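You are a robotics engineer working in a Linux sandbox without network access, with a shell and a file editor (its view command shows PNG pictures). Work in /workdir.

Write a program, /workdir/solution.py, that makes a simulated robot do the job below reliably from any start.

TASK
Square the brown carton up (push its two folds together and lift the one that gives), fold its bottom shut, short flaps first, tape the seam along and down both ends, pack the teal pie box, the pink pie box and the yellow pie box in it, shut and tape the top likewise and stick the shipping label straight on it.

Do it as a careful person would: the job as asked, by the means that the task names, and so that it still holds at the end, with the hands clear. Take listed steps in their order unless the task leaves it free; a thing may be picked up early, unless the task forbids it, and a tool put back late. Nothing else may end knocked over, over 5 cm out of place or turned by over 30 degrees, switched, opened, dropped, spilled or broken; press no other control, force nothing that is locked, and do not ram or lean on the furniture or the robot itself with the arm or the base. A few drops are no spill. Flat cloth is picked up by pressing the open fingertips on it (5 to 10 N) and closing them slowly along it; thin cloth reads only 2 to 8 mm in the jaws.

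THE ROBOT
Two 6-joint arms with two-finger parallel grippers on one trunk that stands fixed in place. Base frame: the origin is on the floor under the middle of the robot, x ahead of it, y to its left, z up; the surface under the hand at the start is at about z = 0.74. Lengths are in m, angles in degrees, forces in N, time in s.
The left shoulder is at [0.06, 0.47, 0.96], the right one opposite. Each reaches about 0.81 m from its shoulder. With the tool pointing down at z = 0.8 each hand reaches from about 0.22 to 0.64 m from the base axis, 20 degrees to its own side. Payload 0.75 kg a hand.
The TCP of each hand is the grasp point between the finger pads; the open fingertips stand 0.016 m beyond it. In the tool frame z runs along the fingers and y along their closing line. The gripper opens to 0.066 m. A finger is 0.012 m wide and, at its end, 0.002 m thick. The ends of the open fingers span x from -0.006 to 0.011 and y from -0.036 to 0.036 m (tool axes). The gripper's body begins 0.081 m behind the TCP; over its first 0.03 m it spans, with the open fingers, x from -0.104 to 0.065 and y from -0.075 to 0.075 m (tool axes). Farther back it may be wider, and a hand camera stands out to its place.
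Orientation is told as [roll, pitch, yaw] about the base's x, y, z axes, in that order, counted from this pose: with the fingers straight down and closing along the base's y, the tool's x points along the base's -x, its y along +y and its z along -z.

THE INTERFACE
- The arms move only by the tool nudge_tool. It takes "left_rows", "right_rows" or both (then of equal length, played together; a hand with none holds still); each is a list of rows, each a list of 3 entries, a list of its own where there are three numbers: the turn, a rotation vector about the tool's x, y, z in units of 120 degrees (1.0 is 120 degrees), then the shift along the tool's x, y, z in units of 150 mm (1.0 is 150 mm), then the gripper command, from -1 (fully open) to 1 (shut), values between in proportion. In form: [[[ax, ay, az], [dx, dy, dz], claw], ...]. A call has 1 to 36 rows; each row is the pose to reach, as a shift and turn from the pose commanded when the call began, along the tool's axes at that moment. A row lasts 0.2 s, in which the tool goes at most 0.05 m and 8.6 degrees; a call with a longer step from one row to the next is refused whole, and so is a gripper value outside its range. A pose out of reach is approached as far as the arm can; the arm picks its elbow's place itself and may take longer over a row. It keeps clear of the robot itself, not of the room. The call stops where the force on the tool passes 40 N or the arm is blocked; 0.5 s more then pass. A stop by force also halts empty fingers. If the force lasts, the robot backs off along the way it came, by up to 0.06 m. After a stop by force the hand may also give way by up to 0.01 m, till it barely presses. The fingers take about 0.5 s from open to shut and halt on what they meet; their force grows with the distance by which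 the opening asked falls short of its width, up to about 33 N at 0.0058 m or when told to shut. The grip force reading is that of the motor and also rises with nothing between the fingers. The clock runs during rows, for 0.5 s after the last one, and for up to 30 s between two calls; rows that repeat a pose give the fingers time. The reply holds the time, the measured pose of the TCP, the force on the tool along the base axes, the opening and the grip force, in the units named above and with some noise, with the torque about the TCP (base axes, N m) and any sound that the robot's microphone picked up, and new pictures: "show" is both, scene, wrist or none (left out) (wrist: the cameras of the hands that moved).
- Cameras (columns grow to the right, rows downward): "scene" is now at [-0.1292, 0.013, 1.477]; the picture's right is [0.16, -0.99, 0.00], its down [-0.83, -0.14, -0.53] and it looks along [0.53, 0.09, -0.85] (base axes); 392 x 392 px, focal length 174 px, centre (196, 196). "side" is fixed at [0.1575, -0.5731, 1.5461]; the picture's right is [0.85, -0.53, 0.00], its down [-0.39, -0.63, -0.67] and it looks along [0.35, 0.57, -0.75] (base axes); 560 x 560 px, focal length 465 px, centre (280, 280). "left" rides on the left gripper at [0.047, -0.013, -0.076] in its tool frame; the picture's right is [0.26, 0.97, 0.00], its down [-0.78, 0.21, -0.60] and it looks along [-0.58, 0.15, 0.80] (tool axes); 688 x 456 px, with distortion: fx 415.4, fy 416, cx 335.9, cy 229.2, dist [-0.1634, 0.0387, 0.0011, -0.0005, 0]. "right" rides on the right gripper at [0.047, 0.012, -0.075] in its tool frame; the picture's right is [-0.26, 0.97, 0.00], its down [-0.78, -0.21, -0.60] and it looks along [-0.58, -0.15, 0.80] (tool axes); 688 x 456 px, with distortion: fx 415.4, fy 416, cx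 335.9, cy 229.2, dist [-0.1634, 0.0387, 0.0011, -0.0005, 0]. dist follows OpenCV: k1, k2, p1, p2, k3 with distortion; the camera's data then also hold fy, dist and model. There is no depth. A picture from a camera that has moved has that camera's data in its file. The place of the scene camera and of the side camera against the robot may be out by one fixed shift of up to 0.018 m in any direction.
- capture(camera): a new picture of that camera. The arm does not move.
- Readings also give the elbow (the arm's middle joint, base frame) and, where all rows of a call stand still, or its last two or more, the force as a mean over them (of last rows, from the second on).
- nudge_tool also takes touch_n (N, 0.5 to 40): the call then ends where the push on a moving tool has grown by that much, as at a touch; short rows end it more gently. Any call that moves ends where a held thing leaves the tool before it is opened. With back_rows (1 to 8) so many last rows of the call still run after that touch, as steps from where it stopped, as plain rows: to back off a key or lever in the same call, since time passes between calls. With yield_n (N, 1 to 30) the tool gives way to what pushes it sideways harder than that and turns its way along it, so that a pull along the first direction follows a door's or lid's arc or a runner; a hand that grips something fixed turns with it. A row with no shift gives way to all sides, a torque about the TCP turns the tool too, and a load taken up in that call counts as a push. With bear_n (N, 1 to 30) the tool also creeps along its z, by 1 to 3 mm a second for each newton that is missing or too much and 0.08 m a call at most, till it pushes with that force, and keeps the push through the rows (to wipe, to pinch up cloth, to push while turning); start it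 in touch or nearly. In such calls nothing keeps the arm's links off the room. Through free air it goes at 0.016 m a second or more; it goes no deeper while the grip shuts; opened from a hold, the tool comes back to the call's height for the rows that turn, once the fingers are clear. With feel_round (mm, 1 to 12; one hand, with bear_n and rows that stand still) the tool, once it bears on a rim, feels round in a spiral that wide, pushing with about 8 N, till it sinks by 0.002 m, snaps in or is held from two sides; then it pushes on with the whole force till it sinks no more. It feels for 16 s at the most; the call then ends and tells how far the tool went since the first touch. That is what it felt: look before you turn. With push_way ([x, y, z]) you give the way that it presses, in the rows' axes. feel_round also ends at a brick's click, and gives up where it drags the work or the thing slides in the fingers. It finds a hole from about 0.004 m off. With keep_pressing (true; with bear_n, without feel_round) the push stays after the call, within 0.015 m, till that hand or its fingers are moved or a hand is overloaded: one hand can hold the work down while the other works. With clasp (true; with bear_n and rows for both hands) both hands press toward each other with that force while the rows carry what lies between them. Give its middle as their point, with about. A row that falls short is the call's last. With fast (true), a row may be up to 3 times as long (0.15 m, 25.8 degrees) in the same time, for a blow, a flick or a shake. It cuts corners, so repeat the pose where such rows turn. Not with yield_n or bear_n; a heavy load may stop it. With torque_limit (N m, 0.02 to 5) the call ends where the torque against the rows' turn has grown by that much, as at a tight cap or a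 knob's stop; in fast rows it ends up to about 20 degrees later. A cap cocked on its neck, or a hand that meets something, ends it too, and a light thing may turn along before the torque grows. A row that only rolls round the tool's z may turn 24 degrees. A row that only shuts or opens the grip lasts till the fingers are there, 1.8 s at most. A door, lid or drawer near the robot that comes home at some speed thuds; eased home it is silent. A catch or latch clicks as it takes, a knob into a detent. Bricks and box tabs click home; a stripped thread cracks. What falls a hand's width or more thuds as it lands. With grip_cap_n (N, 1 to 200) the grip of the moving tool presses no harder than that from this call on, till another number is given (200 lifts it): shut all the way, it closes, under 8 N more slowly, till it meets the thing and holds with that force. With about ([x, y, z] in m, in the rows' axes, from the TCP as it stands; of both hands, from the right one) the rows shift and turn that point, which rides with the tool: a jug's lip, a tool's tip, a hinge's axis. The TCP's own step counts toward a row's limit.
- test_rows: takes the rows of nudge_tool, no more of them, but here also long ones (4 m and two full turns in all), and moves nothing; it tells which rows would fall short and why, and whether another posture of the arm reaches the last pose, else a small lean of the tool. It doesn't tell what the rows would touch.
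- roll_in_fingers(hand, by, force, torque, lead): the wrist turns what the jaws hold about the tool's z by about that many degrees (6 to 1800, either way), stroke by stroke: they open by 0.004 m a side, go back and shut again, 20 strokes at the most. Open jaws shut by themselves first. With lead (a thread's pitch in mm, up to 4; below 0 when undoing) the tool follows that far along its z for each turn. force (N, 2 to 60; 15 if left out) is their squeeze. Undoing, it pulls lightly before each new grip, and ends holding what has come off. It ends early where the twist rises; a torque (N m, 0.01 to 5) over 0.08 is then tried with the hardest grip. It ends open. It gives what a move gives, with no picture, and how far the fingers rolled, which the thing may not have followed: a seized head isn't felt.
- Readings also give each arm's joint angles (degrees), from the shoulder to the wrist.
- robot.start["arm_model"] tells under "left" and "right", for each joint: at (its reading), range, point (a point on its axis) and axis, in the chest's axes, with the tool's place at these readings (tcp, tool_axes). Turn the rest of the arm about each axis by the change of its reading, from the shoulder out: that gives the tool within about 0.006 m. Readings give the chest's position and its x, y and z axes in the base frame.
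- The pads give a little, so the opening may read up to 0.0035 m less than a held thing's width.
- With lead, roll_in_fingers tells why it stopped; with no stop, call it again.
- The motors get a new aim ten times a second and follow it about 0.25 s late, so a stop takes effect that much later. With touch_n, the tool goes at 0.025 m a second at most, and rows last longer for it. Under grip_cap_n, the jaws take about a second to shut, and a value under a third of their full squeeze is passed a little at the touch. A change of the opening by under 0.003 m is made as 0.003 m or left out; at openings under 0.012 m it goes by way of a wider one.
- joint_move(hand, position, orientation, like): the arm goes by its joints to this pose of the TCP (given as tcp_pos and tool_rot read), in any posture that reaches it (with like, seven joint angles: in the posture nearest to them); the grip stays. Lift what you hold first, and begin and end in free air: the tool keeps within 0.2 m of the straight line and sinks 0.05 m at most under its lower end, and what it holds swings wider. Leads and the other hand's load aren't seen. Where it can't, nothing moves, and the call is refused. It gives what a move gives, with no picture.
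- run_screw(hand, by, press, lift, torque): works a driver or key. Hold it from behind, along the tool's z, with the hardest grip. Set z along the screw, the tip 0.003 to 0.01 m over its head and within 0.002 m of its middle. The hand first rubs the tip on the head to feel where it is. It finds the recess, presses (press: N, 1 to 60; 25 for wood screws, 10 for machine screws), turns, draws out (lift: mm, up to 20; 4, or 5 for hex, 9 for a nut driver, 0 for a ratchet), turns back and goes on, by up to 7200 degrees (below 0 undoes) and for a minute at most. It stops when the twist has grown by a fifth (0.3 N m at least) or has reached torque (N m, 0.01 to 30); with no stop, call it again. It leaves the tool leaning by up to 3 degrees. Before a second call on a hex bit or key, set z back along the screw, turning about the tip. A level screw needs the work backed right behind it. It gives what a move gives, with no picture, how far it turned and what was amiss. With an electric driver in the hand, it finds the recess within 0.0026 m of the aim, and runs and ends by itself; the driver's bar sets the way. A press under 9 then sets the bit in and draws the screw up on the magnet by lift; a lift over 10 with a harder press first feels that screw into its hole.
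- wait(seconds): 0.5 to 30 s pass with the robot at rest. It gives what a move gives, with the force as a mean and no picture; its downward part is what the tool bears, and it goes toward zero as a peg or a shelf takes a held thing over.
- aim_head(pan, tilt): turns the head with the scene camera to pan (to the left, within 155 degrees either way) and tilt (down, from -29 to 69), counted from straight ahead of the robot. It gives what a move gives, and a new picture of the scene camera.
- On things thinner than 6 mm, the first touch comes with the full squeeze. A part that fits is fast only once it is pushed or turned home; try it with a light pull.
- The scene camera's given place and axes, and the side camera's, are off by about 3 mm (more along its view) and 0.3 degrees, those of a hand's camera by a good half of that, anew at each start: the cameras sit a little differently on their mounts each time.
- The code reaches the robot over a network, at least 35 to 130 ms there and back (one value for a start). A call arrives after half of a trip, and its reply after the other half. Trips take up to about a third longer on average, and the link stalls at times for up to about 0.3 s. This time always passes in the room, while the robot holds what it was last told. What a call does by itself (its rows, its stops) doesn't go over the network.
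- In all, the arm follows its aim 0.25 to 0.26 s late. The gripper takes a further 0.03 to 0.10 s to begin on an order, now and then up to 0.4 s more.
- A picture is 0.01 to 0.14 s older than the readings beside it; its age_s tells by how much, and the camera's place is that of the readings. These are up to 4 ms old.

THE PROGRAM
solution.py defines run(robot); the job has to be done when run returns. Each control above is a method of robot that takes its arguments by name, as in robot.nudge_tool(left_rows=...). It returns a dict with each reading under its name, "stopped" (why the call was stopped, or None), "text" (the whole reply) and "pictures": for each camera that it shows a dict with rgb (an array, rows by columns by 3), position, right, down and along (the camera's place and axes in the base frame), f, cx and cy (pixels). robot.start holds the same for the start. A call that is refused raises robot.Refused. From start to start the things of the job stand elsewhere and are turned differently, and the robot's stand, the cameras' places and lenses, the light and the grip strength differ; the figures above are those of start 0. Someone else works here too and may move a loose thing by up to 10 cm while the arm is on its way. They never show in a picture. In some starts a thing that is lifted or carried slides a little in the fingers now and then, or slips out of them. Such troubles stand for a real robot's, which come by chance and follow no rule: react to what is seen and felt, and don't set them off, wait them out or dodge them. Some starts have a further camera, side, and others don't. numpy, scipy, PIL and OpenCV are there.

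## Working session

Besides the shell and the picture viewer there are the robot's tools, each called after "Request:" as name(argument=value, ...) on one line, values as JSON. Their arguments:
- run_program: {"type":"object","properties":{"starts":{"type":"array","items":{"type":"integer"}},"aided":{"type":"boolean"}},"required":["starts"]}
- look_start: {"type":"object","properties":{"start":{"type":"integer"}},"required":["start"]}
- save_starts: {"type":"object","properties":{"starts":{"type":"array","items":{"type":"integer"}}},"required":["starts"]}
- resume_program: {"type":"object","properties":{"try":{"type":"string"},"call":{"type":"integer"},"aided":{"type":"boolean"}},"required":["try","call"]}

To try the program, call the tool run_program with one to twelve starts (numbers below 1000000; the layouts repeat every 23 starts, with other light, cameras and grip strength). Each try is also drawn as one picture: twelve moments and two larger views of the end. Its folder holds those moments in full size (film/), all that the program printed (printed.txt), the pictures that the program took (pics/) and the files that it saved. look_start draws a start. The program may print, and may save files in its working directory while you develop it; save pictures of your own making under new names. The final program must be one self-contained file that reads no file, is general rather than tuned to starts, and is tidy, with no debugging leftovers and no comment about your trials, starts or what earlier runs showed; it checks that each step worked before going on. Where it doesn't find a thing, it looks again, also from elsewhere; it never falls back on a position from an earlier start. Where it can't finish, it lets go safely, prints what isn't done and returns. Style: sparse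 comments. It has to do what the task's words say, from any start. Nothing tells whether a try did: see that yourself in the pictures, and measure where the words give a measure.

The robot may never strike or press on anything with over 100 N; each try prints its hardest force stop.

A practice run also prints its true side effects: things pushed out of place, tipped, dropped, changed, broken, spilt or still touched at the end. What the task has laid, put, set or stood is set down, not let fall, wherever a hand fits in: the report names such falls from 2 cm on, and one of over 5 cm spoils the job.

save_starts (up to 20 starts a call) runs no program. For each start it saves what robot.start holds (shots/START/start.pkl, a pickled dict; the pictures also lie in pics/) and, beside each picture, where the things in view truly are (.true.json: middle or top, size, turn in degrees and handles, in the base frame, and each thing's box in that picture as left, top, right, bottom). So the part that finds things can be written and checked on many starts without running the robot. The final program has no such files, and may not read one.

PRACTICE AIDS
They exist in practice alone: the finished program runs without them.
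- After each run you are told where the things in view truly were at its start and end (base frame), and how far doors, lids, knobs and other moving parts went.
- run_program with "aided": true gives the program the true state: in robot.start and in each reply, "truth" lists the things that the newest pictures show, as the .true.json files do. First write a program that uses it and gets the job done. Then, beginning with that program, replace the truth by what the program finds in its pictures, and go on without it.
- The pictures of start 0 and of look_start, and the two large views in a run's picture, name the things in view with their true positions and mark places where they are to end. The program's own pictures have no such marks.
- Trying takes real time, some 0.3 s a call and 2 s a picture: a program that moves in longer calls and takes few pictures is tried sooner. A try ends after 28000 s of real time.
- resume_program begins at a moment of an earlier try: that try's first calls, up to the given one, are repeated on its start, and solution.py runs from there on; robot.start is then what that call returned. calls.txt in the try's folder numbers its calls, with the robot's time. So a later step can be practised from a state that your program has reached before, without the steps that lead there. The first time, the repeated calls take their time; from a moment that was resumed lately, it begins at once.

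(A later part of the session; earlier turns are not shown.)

```bash
cd /workdir; cat dev/bot3.py; cat dev/st.py
```

```text
DRY = globals().get('DRY', False)
LOG = open('log.txt', 'w')
def log(*a):
    print(*a, file=LOG, flush=True)
DQ = {'left': [-0.39, -0.03, -0.22, -0.22, 1.79, 1.26], 'right': [0.57, 0.32, -0.4, -1.32, 0.01, -2.37]}
CM = {'left': [-2.7, 1.4, 0.3], 'right': [-1.8, -0.2, 0]}
STIFF = np.array([50, 143, 166, 30, 37, 20.0])
DEAD = np.radians([0.16, 0.33, 0.27, 0.13, 0.14, 0.12])
Z = np.array([0, 0, 1.0])
O3 = np.zeros(3)
def op(w): return float(np.clip(1 - 2 * w / 0.066, -1, 1))
class Hand:
    at = O3
    firm = False
    def __init__(s, name, start):
        s.name = name; s.arm = Arm(start['arm_model'][name])
        s.dq = np.radians(DQ[name]); s.mount = np.array(CM[name]) / 1000
        s.note(start); s.q = s.qm + s.dq; s.cmd = s.raw
        s.way = np.zeros(6); s.bias = np.zeros(6); s.w = 0.066; s.F = O3; s.load = 0.0; s.load_at = O3
    def note(s, r):
        n = s.name; s.raw = np.array(r[n + '_tcp_pos']), rpy(*r[n + '_tool_rot'])
        s.qm = s.arm.ik(*s.raw, q6(r[n + '_joint angles']))[0] if abs(r[n + '_joint angles'][5]) > 15 else q6(r[n + '_joint angles'])
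        s.p, s.R = s.arm.fk(s.qm + s.dq); s.width = r[n + '_width']; s.force = np.array(r[n + '_wrist_force']); s.grip = r[n + '_grasp_force']
    @property
    def aim(s): return s.arm.fk(s.q)
    def give(s, q, F):
        p, R, el, w = s.arm.fk(q, True); ax, at = s.arm.joints(q)
        def tq(pt, f, n): return np.where(np.arange(6) < n, (np.cross(pt - at, f) * ax).sum(1), 0)
        g = 0.42 * 9.81 * Z
        t = tq(s.arm.sh + 0.88 * (el - s.arm.sh), 0.79 * g, 2) + tq(el + 0.62 * (w - el), 0.74 * g, 3) + tq(w + 0.45 * (p - w), 0.54 * g, 6)
        return (t + tq(p + R @ s.at, F, 6) + tq(p + R @ s.load_at, s.load * Z, 6)) / STIFF
    def excess(s):
        """The force beyond the planned one that explains how far the joints trail."""
        A = np.column_stack([s.give(s.q, e) - s.give(s.q, O3) for e in np.eye(3)]); W = 1 / DEAD
        return np.linalg.lstsq(A * W[:, None], (s.q - s.qm - s.dq) * W, rcond=None)[0]
    def order(s, q):
        g = s.give(q, s.F)
        if s.firm and abs(g[0]) > 0.002: s.way[0] = np.sign(g[0])
        return q - s.dq + g + 0.95 * (DEAD + 0.42 * abs(g)) * s.way + s.bias
class Bot:
    n = 0
    def __init__(s, robot, state=None):
        s.r = robot; s.last = robot.start
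        if state: s.__dict__.update(state)
        else: s.h = {h: Hand(h, robot.start) for h in H}
        globals()['BOT'] = s
        s.L, s.R = s.h['left'], s.h['right']; s.note(robot.start); s.n -= 1
    def note(s, r):
        s.last = r; s.n += 1
        for h in s.h.values(): h.note(r)
        return r
    def jmove(s, name, p, R, then=(), near=None):
        h = s.h[name]; q = solve(h, p, R, then) if near is None else h.arm.ik(np.array(p), R, np.r_[0, 0, 0, near])[0]; h.way = np.sign(q - h.q); h.bias = np.zeros(6); h.F = O3
        qc = h.order(q); cp, cR = h.arm.fk(qc)
        s.note(s.r.joint_move(hand=name, position=cp.tolist(), orientation=to_rpy(cR).tolist(), like=np.insert(np.degrees(qc), 2, 0).tolist()))
        h.q = q; h.cmd = (cp, cR)
        if s.last.get('stopped'): log('JSTOP', s.last['stopped'])
    def play(s, paths, **kw):
        """paths: for each hand a list of (position, rotation, opening, force) or (joints, opening, force)."""
        n = max(len(p) for p in paths.values()); Q = {}; QQ = {a: [] for a in paths}
        for name, path in paths.items():
            h = s.h[name]; Q[name] = [np.r_[h.arm.ik(*h.cmd, h.q)[0], h.w]]
            for it in path + path[-1:] * (n - len(path)):
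                if len(it) == 4:
                    q, m = h.arm.ik(it[0], it[1], h.q)
                    if m < -0.3 and not DRY: raise RuntimeError(('UNREACH', name, it[0], m))
                    if m < 0 and not DRY: log('UNREACH', name, it[0].round(3), to_rpy(it[1]).round(), round(m, 3), np.degrees(q).round())
                else: q = it[0]
                h.bias = h.bias * np.exp(-abs(q - h.q).max() / 0.25); h.way = np.clip(h.way + (q - h.q) / 0.002, -1, 1); h.q, h.w, h.F = q, it[-2], np.array(it[-1], float)
                QQ[name].append((q, h.w)); Q[name].append(np.r_[h.order(q), h.w])
        rows = []
        if DRY: s.r.check(s, QQ, n)
        for i in range(n):
            k = 1
            while True:
                P = {a: [(*s.h[a].arm.fk(v[:6]), Q[a][i + 1][6]) for v in np.linspace(Q[a][i], Q[a][i + 1], k + 1)] for a in Q}
                if all(np.linalg.norm(u[0] - v[0]) < 0.048 and np.linalg.norm(rv(u[1].T @ v[1])) < 0.145 for p in P.values() for u, v in zip(p, p[1:])) and all(abs(Q[a][i + 1] - Q[a][i]).max() < 0.25 * k for a in Q): break
                k += 1
            if k > 3: log('JUMP', i, k, [np.degrees(Q[a][i + 1][:6]).round() for a in Q])
            rows += [{a: P[a][j] for a in Q} for j in range(1, k + 1)]
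        for i in range(0, len(rows), 36):
            part = rows[i:i + 36]; args = {}
            for a in Q:
                cp, cR = s.h[a].cmd
                args[a + '_rows'] = [[(np.degrees(rv(cR.T @ r[a][1])) / 120).tolist(), (cR.T @ (r[a][0] - cp) / 0.15).tolist(), op(r[a][2])] for r in part]
                s.h[a].cmd = part[-1][a][:2]
            r = s.note(s.r.nudge_tool(**args, **kw))
            extra = [l for l in r['text'].split('\n') if l and not l.startswith(('left', 'right', 'chest', 'head', 't:', 'pictures', 'stop'))]
            if extra and not extra[0].startswith('heard: rip'): log('TEXT', extra)
            if r['stopped']:
                log('STOP', r['stopped'])
                for a in Q:
                    h = s.h[a]; h.q = h.qm + h.dq; h.cmd = h.arm.fk(h.qm + h.give(h.q, O3)); h.way = h.way * 0; h.bias = h.bias * 0
                return False
        return True
    def go(s, step=0.035, turn=7, hold=0, kw={}, **t):
        """Straight lines; each target is a dict with any of p, R, w, F."""
        n = 1; T = {}
        for a, v in t.items():
            h = s.h[a]; cp, cR = h.aim
            p = np.array(v.get('p', cp), float) + v.get('by', O3); R = v.get('R', cR)
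            T[a] = (cp, cR, p, rv(cR.T @ R), v.get('w', h.w), h.F, np.array(v.get('F', h.F), float))
            n = max(n, int(np.ceil(np.linalg.norm(p - cp) / step)), int(np.ceil(np.degrees(np.linalg.norm(T[a][3])) / turn)), int(np.ceil(np.linalg.norm(T[a][6] - h.F) / (2 if np.linalg.norm(T[a][6]) < 7 else 1.2))))
        ks = list(np.arange(1, n + 1) / n) + [1] * hold
        return s.play({a: [(cp + (p - cp) * k, cR @ ex(w * k), c, f0 + (f1 - f0) * k) for k in ks] for a, (cp, cR, p, w, c, f0, f1) in T.items()}, **kw)
    def jgo(s, **t):
        Q = {a: solve(s.h[a], v['p'], v['R'], v.get('then', ())) for a, v in t.items()}
        n = max(int(np.ceil(abs(Q[a] - s.h[a].q).max() / 0.1)) for a in t) + 1
        return s.play({a: [(q, v.get('w', s.h[a].w), O3) for q in np.linspace(s.h[a].q, Q[a], n + 1)[1:]] for a, v in t.items()})
    def settle(s, *names, tol=0.0015, tries=3):
        for _ in range(tries):
            todo = [a for a in names if np.linalg.norm(s.h[a].p - s.h[a].aim[0]) > tol]
            if not todo: break
            for a in todo:
                h = s.h[a]; e = h.q - h.dq - h.qm; big = abs(e) > 0.0015
                h.bias = h.bias + e * big * (h.way * np.sign(e) > 0.9); h.way = np.where(big, np.sign(e), h.way)
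            s.play({a: [(s.h[a].q, s.h[a].w, s.h[a].F)] * 2 for a in todo})
    def wait(s, t): s.note(s.r.wait(seconds=t))
    def cap(s, cam, tag=None):
        r = s.last = s.r.capture(camera=cam); s.n += 1; c = Cam(r['pictures'][cam])
        if cam in H:
            h = s.h[cam]; D = h.R @ h.raw[1].T; c.p = h.p + D @ (c.p - h.raw[0]) + h.R @ h.mount; c.R = D @ c.R
        if tag:
            pickle.dump((c.__dict__, r.get('truth'), {a: (h.p, h.R) for a, h in s.h.items()}), open('%s.pkl' % tag, 'wb'))
        return c
    def show(s, tag, hs=H, q=False):
        for a in hs:
            h = s.h[a]; cp, cR = h.aim
            log(tag, 'c%d' % s.n, a[0], 'p', h.p.round(3), 'dp', ((h.p - cp) * 1000).round(1), 'dq', np.degrees(h.qm + h.dq - h.q).round(1), 'F', h.force.round(), 'w', h.width, *(('q', np.degrees(h.qm).round().astype(int)) if q else ()))
    def truth(s, *keys):
        for t in s.last.get('truth', []):
            if any(k in t['name'] for k in keys):
                log('  T', t['name'].replace('brown carton', 'C'), *[t[k] for k in ('centre', 'top', 'now') if k in t], *['%s %s' % (k, t[k]) for k in ('yaw', 'tilt') if k in t])
def solve(h, p, R, then=()):
    """The posture with most room to the limits that is near the present one."""
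    best = None
    for n4 in (-1.5, 0, 1.5):
        for n5 in (-1, 1):
            for n6 in (-2, 0, 2):
                q, m = h.arm.ik(np.array(p, float), R, np.array([0, 0, 0, n4, n5, n6]))
                u = q; room = lambda u: min((u - h.arm.rng[:, 0])[3:].min(), (h.arm.rng[:, 1] - u)[3:].min()); r = room(q)
                for d in then: u = h.arm.ik(d['p'], d['R'], u)[0]; r = min(r, room(u))
                k = np.abs(q - h.q).sum() + 30 * max(0, 0.4 - r) + 2 * max(0, abs(q[3]) - 1.6)
                if best is None or k < best[0]: best = (k, q, m)
    if best[2] < 0: log('UNREACH', h.name, p, to_rpy(R).round(), best[2])
    return best[1]
def keep(b, name):
    log('KEEP', name, 'call', b.n)
    pickle.dump({'n': b.n, 'h': {a: {k: v for k, v in h.__dict__.items() if k != 'arm'} for a, h in b.h.items()}}, open(name + '.state', 'wb'))
def restore(robot, run, name):
    import glob
    st = pickle.load(open(glob.glob('/workdir/runs/%03d_*/%s.state' % (run, name))[0], 'rb')); am = pickle.load(open('/workdir/shots/22/start.pkl', 'rb'))['arm_model']
    for a, d in st['h'].items():
        h = st['h'][a] = Hand.__new__(Hand); h.__dict__.update(d); h.arm = Arm(am[a])
    if DRY:
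        for a, h in st['h'].items():
            qc = h.order(h.q); robot.joint_move(a, h.cmd[0].tolist(), to_rpy(h.cmd[1]).tolist(), np.insert(np.degrees(qc), 2, 0).tolist())
        robot.start = robot.d
    return Bot(robot, st)
def ang(b, tag=''):
    T = {t['name'].replace('brown carton', '').strip(): t for t in b.last.get('truth', [])}
    s = ' '.join('%s=%.0f' % (''.join(w[0] for w in k.split()), t['now']) for k, t in sorted(T.items()) if 'now' in t and abs(t['now']) > 2.5)
    c = T.get('')
    log('   ', tag, s, *((c['centre'], c['yaw'], c['tilt']) if c else ()))
    return T
def tip(p, R, y=0.0, x=0.0, **k):
    return dict(p=np.array(p, float) - R @ [x, y, 0.017], R=R, **k)
def hd(a): return np.array([np.cos(np.radians(a)), np.sin(np.radians(a)), 0])
def lean(t,az,wide=False,sg=1):
    t=np.radians(t); d=hd(az); return axes(d*np.sin(t)-Z*np.cos(t),sg*(np.cross(Z,d) if wide else d*np.cos(t)+Z*np.sin(t)))
def row(d,F=O3): return (d['p'],d['R'],d['w'],d.get('F',F))
def things(b,cams=('side',)):
    T={}
    for c in cams:
        b.cap(c); T.update({t['name'].replace('brown carton', '').strip(): t for t in b.last.get('truth', [])})
    return T
def straddle(W,A,th,w=None):
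    t=np.radians(th); w=w or float(np.interp(th,[30,90],[0.036,0.06]))
    D=(w/2-0.0035/np.cos(t/2))/np.tan(t/2)
    R=A@lean(90-th/2,90,sg=1)
    return dict(p=W(0,0.21+0.15*np.cos(t),0.0035+0.15*np.sin(t))+R[:,2]*(D-0.017),R=R,w=w)
def frame(c,yaw):
    e,n=hd(yaw),hd(yaw+90); o=np.r_[c[:2],0.74]-0.105*e
    return (lambda x,s,h: o+n*x+e*s+Z*h), rz(np.radians(yaw+90))
def tp(b,tag,a='left'):
    h=b.h[a]; log(tag,'tip',((h.p+h.R[:,2]*0.017)*1000).round(1),'F',h.force.round())
def crack(b,c,yaw,top=105):
    W,A=frame(c,yaw); RL=A@lean(48,-3,sg=-1); RR=A@lean(45,90,sg=1); w=0.06; X=-0.065; S=0.125
    b.jmove('left',tip(W(-0.125,S,0.10),RL)['p'],RL); b.jmove('right',tip(W(X,0.375,0.08),RR,-w/2)['p'],RR)
    b.go(left=tip(W(-0.133,S,0.025),RL,w=0), right=tip(W(X,0.375,0.025),RR,-w/2,w=w))
    b.go(left=tip(W(-0.133,S,0.007),RL), right=tip(W(X,0.375,0.002),RR,-w/2),step=0.006,hold=1); tp(b,'a'); b.settle('left',tol=0.001); tp(b,'a')
    for x in (-0.129,-0.125,-0.121):
        b.go(left=tip(W(x,S,0.007),RL),step=0.002,hold=1); tp(b,'b'); b.settle('left',tries=1)
    b.go(left=tip(W(-0.12,S,0.004),RL,F=A@[1,0,-8]),step=0.002,hold=1); tp(b,'press')
    b.go(right=tip(W(X,0.352,0.002),RR,-w/2),step=0.004)
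    def P(a):
        r=np.interp(a,[0,30],[0.142,0.132]); a=np.radians(a)
        return tip(W(X,0.21+r*np.cos(a)+0.0035*np.sin(a),0.0035+r*np.sin(a)-0.0035*np.cos(a)),RR,-w/2,w=w)
    b.play({'right':[row(P(t)) for t in np.r_[np.linspace(1,top,21),np.linspace(top-5,38,10)]]}); tp(b,'held')
    b.go(right=dict(by=A@[0,-0.05,0.0]),left=dict(F=O3,by=A@[-0.005,0,0.008])); b.go(left=dict(by=A@[-0.01,0.03,0.08]))
def square(b,c,yaw,th,shift,top=152):
    W,A=frame(c,yaw); RL=A@lean(25,-90,True,1); t=np.radians(th); s0=0.014/np.tan(t)-0.005
    b.go(right=dict(by=A@[0.065,-shift,0.07]),left=dict(by=[0,0.05,0.08]))
    b.jgo(left=tip(W(0,-0.015,0.09),RL,w=0.06)); b.go(left=tip(W(0,-0.012,0.014),RL,x=-0.004),step=0.02)
    RL=A@lean(50,-90,True,1)
    b.go(left=tip(W(0,s0+shift,0.016),RL,x=-0.004),step=0.012); b.show('shift',['left'],q=True)
    T=things(b); ang(b); c,yaw=T['']['centre'],T['']['yaw']; W,A=frame(c,yaw)
    s=straddle(W,A,th); b.go(right=dict(s,p=s['p']-s['R'][:,2]*0.05,w=0.06)); b.go(right=s,step=0.01)
    ts=np.linspace(th,92,12); rr=[straddle(W,A,t) for t in ts]
    b.play({'right':[row(d,1.5*d['R'][:,2]) for d in rr],'left':[row(tip(W(0,0.014/np.tan(np.radians(t))-0.004,0.016),RL,x=-0.004,w=0.06)) for t in ts]}); b.show('92'); b.cap('side'); ang(b)
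    b.go(right=dict(F=[0,0,-4])); b.go(left=dict(by=A@[0,0.04,0.03])); b.go(left=dict(by=A@[-0.1,0.12,0.12])); ang(b)
    b.play({'right':[row(straddle(W,A,t),Z*-np.interp(t,[92,130],[4,1.5])) for t in np.linspace(92,top,13)]}); b.show('top',['right']); b.cap('side'); ang(b)
    b.play({'right':[row(straddle(W,A,t),Z*-np.interp(t,[92,130],[0,1])) for t in np.linspace(top,88,13)]}); ang(b)
    b.go(right=dict(by=A@[0,-0.04,0.04],F=O3)); b.cap('side'); ang(b)
def pose(b,cams=('side','scene'),dry=None):
    if DRY: return dry
    T=things(b,cams); g=lambda k: np.array(T[k]['centre'])
    # model positions in the carton frame, with shear
    th=np.radians(np.mean([T[k]['now'] for k in('left wall','right wall') if k in T] or [180-T['back wall']['now']])); e=np.array([-np.cos(th),np.sin(th),0])
    M={'':-0.0765*e,'back wall':0.0765*e,'left wall':np.array([0.1067,0,0]),'right wall':np.array([-0.1067,0,0])}
    A,B=[],[]
    for k,m in M.items():
        if k in T: A.append(m); B.append(g(k))
        for end,sg in (('top',1),('bottom',-1)):
            f=(k.split()[0] if k else 'front')+' %s flap'%end
            if f in T:
                an=np.radians(T[f]['now']); n=unit(m*[0,1,0]) if k in('','back wall') else np.sign(m[0])*np.array([np.sin(th),np.cos(th),0])
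                h=0.0505 if k in('','back wall') else 0.0465
                A.append(m+Z*sg*(h+0.038*np.cos(an))-n*0.038*np.sin(an)); B.append(g(f))
    A,B=np.array(A),np.array(B); r,res=Rot.align_vectors(B-B.mean(0),A-A.mean(0)); R=r.as_matrix(); c=B.mean(0)-R@A.mean(0)
    log('   pose',c,'a',R[:,0].round(2),'c',R[:,2].round(2),'th',np.degrees(th).round(),'res',round(res,4),' '.join('%s=%.0f'%(''.join(w[0] for w in k.split()),t['now']) for k,t in sorted(T.items()) if 'flap' in k and abs(t['now'])>2.5))
    return c,R,np.degrees(th)
def clasp_tool(c,R,sg,al,gap=0,F=0,up=1,off=O3):
    N=sg*R[:,0]; al=np.radians(al); z=-(N*np.cos(al)+R[:,1]*np.sin(al)); x=-up*R[:,1]; x=unit(x-z*(x@z))
    T=np.column_stack([x,np.cross(z,x),z]); reach=max(-(T@[u,0,0.017])@N for u in(-0.004,0.006))
    return dict(p=c+R@off+N*(0.1085+gap+reach)+(T[:,2]*0.017-N*(N@T[:,2])*0.017)*-1,R=T,w=0.064,F=-N*F)
def carry(b,keys,F=3.5,up=1,off=O3):
    P={'left':[],'right':[]}
    for (c0,R0_,a0),(c1,R1,a1) in zip(keys,keys[1:]):
        w=rv(R1@R0_.T); n=int(max(np.linalg.norm(c1-c0)/0.015,np.degrees(np.linalg.norm(w))/4,np.abs(np.subtract(a1,a0)).max()/5))+1
        for k in np.arange(1,n+1)/n:
            for i,(h,sg) in enumerate((('left',1),('right',-1))):
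                P[h].append(row(d:=clasp_tool(c0+(c1-c0)*k,ex(w*k)@R0_,sg,a0[i]+(a1[i]-a0[i])*k,0,F,up,off)))
    return b.play(P)
def both(c,R,al,**k): return dict(left=clasp_tool(c,R,1,al[0],**k),right=clasp_tool(c,R,-1,al[1],**k))
def standing(psi,inv): return np.column_stack([hd(psi),hd(psi-90 if inv else psi+90),-Z if inv else Z])
def pinch_tool(hinge,R,beta=0,deep=0.025,sg=1,w=0):
    """R: carton axes; the flap on the +b wall's bottom edge, bent outward by beta."""
    z=ex(R[:,0]*np.radians(beta))@R[:,2]; T=axes(z,sg*np.cross(z,R[:,0]))
    return dict(p=hinge-z*(0.076-deep),R=T,w=w)
def path(keys,f,step=0.02,turn=5):
    out=[]
    for k0,k1 in zip(keys,keys[1:]):
        k0,k1=np.array(k0,float),np.array(k1,float); a,c=f(*k0),f(*k1)
        n=int(max(np.linalg.norm(a['p']-c['p'])/step,np.degrees(np.linalg.norm(rv(a['R'].T@c['R'])))/turn))+1
        out+=[f(*(k0+(k1-k0)*k)) for k in np.arange(1,n+1)/n]
    return out
def tumble(b,c,R,th,c2,psi,sg,lam=16):
    hinge=c+R@[-0.075*np.cos(np.radians(th)),0.0767,-0.0505]+R[:,0]*0.075*np.cos(np.radians(th)); y0=np.degrees(np.arctan2(R[1,0],R[0,0])); R2=standing(psi,True); h2=c2+R2@[0,0.0767,-0.0505]
    def f(x,y,z,yaw,phi):
        d=pinch_tool(np.array([x,y,z]),ex(hd(yaw)*np.radians(phi))@np.column_stack([hd(yaw),Z,hd(yaw-90)]),sg=sg,deep=0.02)
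        z=d['R'][:,2]; d['R']=axes(z+hd(yaw)*np.tan(np.radians(lam)),d['R'][:,1]); return d
    up=lambda t: 0.757+0.156*np.cos(np.radians(t))+0.177*np.sin(np.radians(t))
    K=[(*hinge,y0,0),(*hinge+Z*0.02,y0,0)]+[(*(hinge+(h2-hinge)*(t/90)**2)[:2],up(t),y0+(psi-y0)*t/90,t) for t in range(15,91,15)]
    K2=[K[-1],(*h2[:2],0.927,psi,92),(*h2[:2],0.917,psi,90)]
    P,P2=path(K,f),path(K2,f); d=f(*K[0]); z=d['R'][:,2]
    b.jmove('right',d['p']-z*0.07+Z*0.08,d['R'],then=P+P2); b.go(right=dict(p=d['p']-z*0.06,w=0.04)); b.go(right=dict(p=d['p']),step=0.015); b.go(right=dict(w=0),hold=3); b.show('pinch',['right'],q=True); pose(b,('side',))
    b.R.load=0.8; b.play({'right':[row(d) for d in P]}); b.show('hang',['right'],q=True); pose(b,('side',))
    b.play({'right':[row(d) for d in P2]}); b.R.load=0; b.show('down',['right'],q=True)
def sflap(o,psi,sg,th,r,L,side=0,gap=0,F=0,flip=1,off=0):
    """Closed tips on the outside of the short flap at the sg end."""
    a=sg*hd(psi); t=np.radians(th); d=-a*np.sin(t)+Z*np.cos(t); n=a*np.cos(t)+Z*np.sin(t)
    R=lean(L,psi+(180 if sg>0 else 0),False,flip); hx=unit(R[:,0]*[1,1,0]); R=ex(np.cross(Z,hx)*np.radians(side))@R
    return tip(o+a*0.105-Z*0.004+d*r+n*(0.0034+0.002+gap)+hx*off,R,w=0,F=-n*F)
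def lflap(o,psi,sg,th,r,L,gap=0,F=0,w=0.04,s=0,az=0):
    a=sg*hd(psi-90); t=np.radians(th); d=-a*np.sin(t)+Z*np.cos(t); n=a*np.cos(t)+Z*np.sin(t)
    R=lean(L,psi-90+az+(180 if sg>0 else 0),True,1)
    return tip(o+hd(psi)*s+a*0.075+d*r+n*(0.0034+0.003+gap),R,w=w,F=-n*F)
def top_of(b,dry,inv):
    c,R,th=pose(b,dry=dry); assert abs(R[2,2])>0.99; psi=np.degrees(np.arctan2(R[1,0],R[0,0]))%180
    return c+Z*0.0505,psi,th
def hold_tool(o,psi,sg,s,lam,flip,w=0,deep=0.02,up=0):
    """Pinch on the long flap at the sg side (+1: hd(psi-90)); lam leans the tool toward +a."""
    R=axes(-Z-hd(psi)*np.tan(np.radians(lam)),flip*hd(psi-90))
    return dict(p=o+hd(psi)*s+sg*hd(psi-90)*0.0767+Z*(0.076-deep+up),R=R,w=w)
def world(o,psi,*ang): globals()['WORLD']=(o,psi,ang) if o is not None else None
def twist(o,psi,sg,th,lam=55,flip=1,w=0,back=0,F=0,s=0.085,r=0.055):
    """Pinch on the left end of the long flap at the sg side (+1: far), folded by th."""
    a=hd(psi); n=sg*hd(psi-90); t=np.radians(th); l=np.radians(lam); d=Z*np.cos(t)-n*np.sin(t); m=n*np.cos(t)+Z*np.sin(t)
    R=axes(-d*np.cos(l)-a*np.sin(l),flip*sg*m)
    return dict(p=o+n*0.075+a*s+d*r+m*0.0017-R[:,2]*back,R=R,w=w,F=-Z*F)
def lay(o,psi,h,ln=46.5,roll=20,s=0.055,off=0.015,F=0):
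    R=ex(-hd(psi)*np.radians(roll))@lean(ln,psi,False,1)
    return tip(o+hd(psi)*s+hd(psi-90)*off+Z*h,R,x=0.006,w=0,F=-Z*F)
def press(o,psi,sg,th,r,s,lam=35,w=0,F=0,gap=0,flip=1,side=0):
    """Tips on the outside of the long flap at the sg side; the tool leans toward +a, the jaws open across the seam."""
    a=hd(psi); n=sg*hd(psi-90); t=np.radians(th); d=Z*np.cos(t)-n*np.sin(t); m=n*np.cos(t)+Z*np.sin(t)
    R=ex(a*np.radians(side))@lean(lam,psi+180,True,flip)
    return tip(o+n*0.075+a*s+d*r+m*(0.0034+0.003+gap),R,w=w,F=-Z*F)
def gunR(psi, phi):
    M = hd(psi); f = np.radians(phi)
    u = -Z * np.cos(f) - M * np.sin(f); v = -Z * np.sin(f) + M * np.cos(f)
    return np.column_stack([u, -v, np.cross(Z, M)])
def gun_grip(o,yaw,L,roll,u=-0.19,back=0,w=0.045):
    G=rz(np.radians(yaw)); R=G@rx(np.radians(roll))@rpy(0,-L,0)@rz(np.pi)
    return dict(p=np.array(o)+G@[u,0.033,-0.002]-R[:,2]*back,R=R,w=w)
def rpress(o,psi,th,off,s,w=0,F=0,lam=25):
    """Tips from above at the height of the edge of a long flap folded by th."""
    return tip(o+hd(psi)*s+hd(psi-90)*off+Z*(0.0034+0.002+(0.075-abs(off)-w/2)/np.tan(np.radians(th))),lean(lam,psi,True,RF),w=w,F=-Z*F)
RF=1
def gun_truth(b,cams=('right',)):
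    if DRY: return np.array([0.6415,-0.52,0.773]),0
    t=things(b,cams)['red tape gun']; log('gun',t['centre'],t['yaw'],t['tilt'],t['handles'])
    return np.array(t['centre'])+rz(np.radians(t['yaw']))@[0.1425,-0.05,0],t['yaw']
def sweep(o,psi,th,s=0.05,w=0.034,lam=45,F=0,gap=0,up=0):
    """The near finger's tip on the outside of the near long flap; the far finger ends on the far flap."""
    n=hd(psi+90); t=np.radians(th); d=Z*np.cos(t)-n*np.sin(t); m=n*np.cos(t)+Z*np.sin(t); R=lean(lam,psi+180,True,-1)
    return tip(o+n*(0.075-w/2)+hd(psi)*s+d*(0.075-w/2)+m*(0.0034+gap)+Z*(0.004+up),R,w=w,F=-m*F)
def gun_in_hand(b,cams=('side',)):
    h=b.R
    if DRY: return rpy(0,-60,0)@rz(np.pi),np.array([-0.19,0.033,-0.002])
    t=things(b,cams)['red tape gun']; c,k=np.array(t['centre']),np.array(t['handles'][0]); w=-h.R[:,1]; u=unit(c-k-w*((c-k)@w)); G=np.column_stack([u,w,np.cross(u,w)]); o=c+G@[0.1425,-0.05,0]
    GR,GP=G.T@h.R,G.T@(h.p-o); log('inhand','roller',o.round(4),'GP',GP.round(4),'pitch',np.degrees(np.arcsin(GR[0,2])).round(1),'wchk',round((c-k)@w,4),t['yaw'],t['tilt'])
    return GR,GP
def gun_seen(b):
    if DRY: return np.array([0.6415,-0.52,0.773]),0
    c=b.cap('right','gun'); log([t['name'] for t in b.last.get('truth',[])]); f=c.rgb.astype(float); m=((f[...,0]>1.9*f[...,1])&(f[...,1]<1.25*f[...,2])&(f[...,0]>45)).astype(np.uint8)
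    m=cv2.morphologyEx(m,cv2.MORPH_CLOSE,np.ones((5,5),np.uint8)); C=sorted(cv2.findContours(m,cv2.RETR_EXTERNAL,cv2.CHAIN_APPROX_NONE)[0],key=cv2.contourArea)[::-1][:2]
    hub=cv2.minAreaRect((c.on(C[0][:,0],0.799)[:,:2]*1000).astype(np.float32)); han=cv2.minAreaRect((c.on(C[1][:,0],0.780)[:,:2]*1000).astype(np.float32)); log('hub',np.round(hub[:2],1),'handle',np.round(han[:2],1),round(han[2],1))
    p,k=np.array(hub[0])/1000,np.array(han[0])/1000; yaw=np.degrees(np.arctan2(*(p-k)[::-1]))-12.2; o=np.r_[k,0.773]+rz(np.radians(yaw))@[0.2295,-0.033,0]; log('gun',o,yaw)
    return o,yaw
GR,GP=rpy(0,-62.1,0)@rz(np.pi),np.array([-0.2087,0.0337,0.0107])
def roller(b,o,psi,tag):
    h=b.R; G=h.R@GR.T; d=h.p-G@GP-o; log(tag,'c%d'%b.n,'s,off,h',(np.array([d@hd(psi),d@hd(psi-90),d[2]])*1000).round(1),'phi',np.degrees(np.arctan2(-G[:,0]@hd(psi),-G[2,0])).round(1),'F',np.round([h.force@hd(psi),h.force@hd(psi-90),h.force[2]]),'L',b.L.force.round())
def rolled(o,psi,s,h,f,Fs=0,Fd=0):
    G=gunR(psi,f); return dict(p=o+hd(psi)*s+Z*h+G@GP,R=G@GR,w=0,F=hd(psi)*Fs-Z*Fd)
def inhand(b,tag):
    if DRY: return GR,GP
    h=b.R; T=things(b)
    if 'red tape gun' not in T: T=things(b,('scene',))
    if 'red tape gun' not in T: log(tag,'no gun'); return GR,GP
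    t=T['red tape gun']; c,k=np.array(t['centre']),np.array(t['handles'][0]); w=-h.R[:,1]; u=unit(c-k-w*((c-k)@w)); G=np.column_stack([u,w,np.cross(u,w)]); o=c+G@[0.1425,-0.05,0]
    A,B=G.T@h.R,G.T@(h.p-o); log(tag,'c%d'%b.n,'GP',(B*1000).round(1),'pitch',np.degrees(np.arctan2(A[0,2],-A[2,2])).round(1),'wchk',round((c-k)@w*1000,1),'tilt',t['tilt'],'w',h.width)
    return A,B
def steady(o,psi,s=0.02,off=0.058,lam=55,up=0,F=0,flip=1,w=0.05):
    return tip(o+hd(psi)*s+hd(psi-90)*off+Z*(0.007+up),lean(lam,psi+90,True,flip),w=w,F=-Z*F)
def track(t):
    """Roller centre (s, h), normal and tangent at arc length t from the middle of the seam."""
    sg=1 if t>=0 else -1; e=abs(t)-0.1084; a=np.clip(e/0.012,0,np.pi/2); n=np.array([sg*np.sin(a),np.cos(a)])
    return np.array([sg*min(abs(t),0.1084),0.0034-max(0,e-0.006*np.pi)])+0.012*n,n,np.array([n[1],-n[0]])
TS=np.arange(-0.22,0.22,0.001); TP=np.array([track(t)[0] for t in TS])
def where(b,o,psi):
    h=b.R; d=h.p-h.R@GR.T@GP-o; v=np.array([d@hd(psi),d[2]]); t=TS[np.argmin(np.linalg.norm(TP-v,axis=1))]
    return t,(v-track(t)[0])@track(t)[1],d@hd(psi-90)
def roll(b,o,psi,t0,t1,phi,Fn,Ft=4,step=0.025,each=None):
    h=b.R; h.at=GR.T@-GP; V=lambda v: hd(psi)*v[0]+Z*v[1]; Fl=0; t=t0
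    def K(t,Ft,Fl):
        c,n,g=track(t); d=rolled(o,psi,*c,phi(t)); d['F']=-V(n)*Fn(t)+V(g)*Ft+hd(psi-90)*Fl; return row(d)
    for _ in range(30):
        tn=min(t+(step if abs(abs(t+0.005)-0.115)>0.03 else step/2),t1)
        b.play({'right':[K(x,Ft,Fl) for x in np.linspace(t,tn,5)[1:]]}); t=tn
        m,gap,off=where(b,o,psi); e=h.excess(); c,n,g=track(t)
        log('roll c%d t %.0f m %.0f gap %.1f off %.1f Ft %.1f Fl %.1f ex n,t,l'%(b.n,t*1e3,m*1e3,gap*1e3,off*1e3,Ft,Fl),np.round([-e@V(n),e@V(g),e@hd(psi-90)],1),heard(b),h.width)
        Ft=np.clip(Ft+0.7*e@V(g),0,12); Fl=np.clip(Fl+0.5*e@hd(psi-90),-3,3)
        assert -0.022<gap<0.012 or DRY
        if t>=t1 and (m>t1-0.006 or DRY): break
    return Ft
def heard(b): return ''.join(l[7:] for l in b.last['text'].split('\n') if l.startswith('heard'))
def wall_tool(c,psi,sg,phi,al,flip,w,gap=0,F=0):
    """Tips on the long wall at the sg side (+1: far) of a carton that is turned by phi about that wall's normal."""
    N=sg*hd(psi-90); A=ex(hd(psi-90)*np.radians(phi)); al=np.radians(al); R=axes(-N*np.cos(al)-A@Z*np.sin(al),flip*A@hd(psi))
    x=-0.004 if R[:,0]@N>0 else 0.006; x*=min(1,abs(al)/0.15)
    return tip(c+N*(0.0784+gap),R,x=x,w=w,F=-N*F)
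def flip_pose(x,y,z,psi,phi,al,gap=0,F=0):
    c=np.array([x,y,z]); N=hd(psi-90); R=lean(55,275,True,1)
    return dict(left=tip(c+N*(0.0784+0.002+gap),R,x=-0.004,w=0,F=-N*F),right=wall_tool(c,psi,-1,phi,al,-1,0.06,gap,F))
def path2(keys,f,step=0.02,turn=5):
    out={'left':[],'right':[]}
    for k0,k1 in zip(keys,keys[1:]):
        k0,k1=np.array(k0,float),np.array(k1,float); a,c=f(*k0),f(*k1)
        n=int(max(max(np.linalg.norm(a[h]['p']-c[h]['p'])/step,np.degrees(np.linalg.norm(rv(a[h]['R'].T@c[h]['R'])))/turn) for h in a))+1
        for k in np.arange(1,n+1)/n:
            for h,d in f(*(k0+(k1-k0)*k)).items(): out[h].append(d)
    return {h:v for h,v in out.items() if v}
def trace(h,P):
    best=None
    for n4 in (-1.5,0,1.5):
        for n5 in (-1,1):
            for n6 in (-2,0,2):
                q=np.array([0,0,0,n4,n5,n6]); Q=[]; M=9
                for d in P: q,m=h.arm.ik(d['p'],d['R'],q); Q.append(q); M=min(M,m,abs(q[4]))
                if best is None or M>best[0]: best=(M,np.degrees(Q))
    return best
def vee(x,y,z,az,phi,al,gap=0,F=0,fl=1,fr=1):
    """Both open grippers round opposite upright edges; az is the line from the right hand to the left one."""
    c=np.array([x,y,z]); A=ex(hd(az)*np.radians(phi)); al=np.radians(al); out={}
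    for h,sg,f in (('left',1,fl),('right',-1,fr)):
        N=sg*hd(az); R=axes(-N*np.cos(al)-A@Z*np.sin(al),f*A@hd(az+90)); x_=(-0.004 if R[:,0]@N>0 else 0.006)*min(1,abs(al)/0.15)
        out[h]=tip(c+N*(0.105+gap),R,x=x_,w=0.066,F=-N*F)
    return out
def pie_tool(c,az,lam=7,tilt=0,deep=0.015,w=0.066,up=0,along=0):
    """c: pie centre; az: its long axis, toward the camera; tilt turns it about that axis."""
    A=ex(hd(az)*np.radians(tilt)); R=A@lean(lam,az+180,True,1)
    if R[:,0]@hd(az)<0: R=R@rz(np.pi)
    return tip(np.array(c)+A@(Z*(0.018-deep)+hd(az)*along)+Z*up,R,w=w)
def pies(b,cams=('scene',)):
    if DRY: return [(np.array([0.43,y,0.762]),0) for y in (0.125,0.205,0.285)]
    out=[]
    for c in cams:
        b.cap(c); out=[(np.array(t['centre']),t['yaw'],t['tilt']) for t in b.last['truth'] if t['name']=='pie box']; log('   pies',[(p.round(3).tolist(),y,t) for p,y,t in out])
    return [o[:2] for o in out]
def aimcam(b,name,at,dirn,dist,up):
    p,R=cam_pose(name,at,dirn,dist,up); return dict(p=p,R=R)
```

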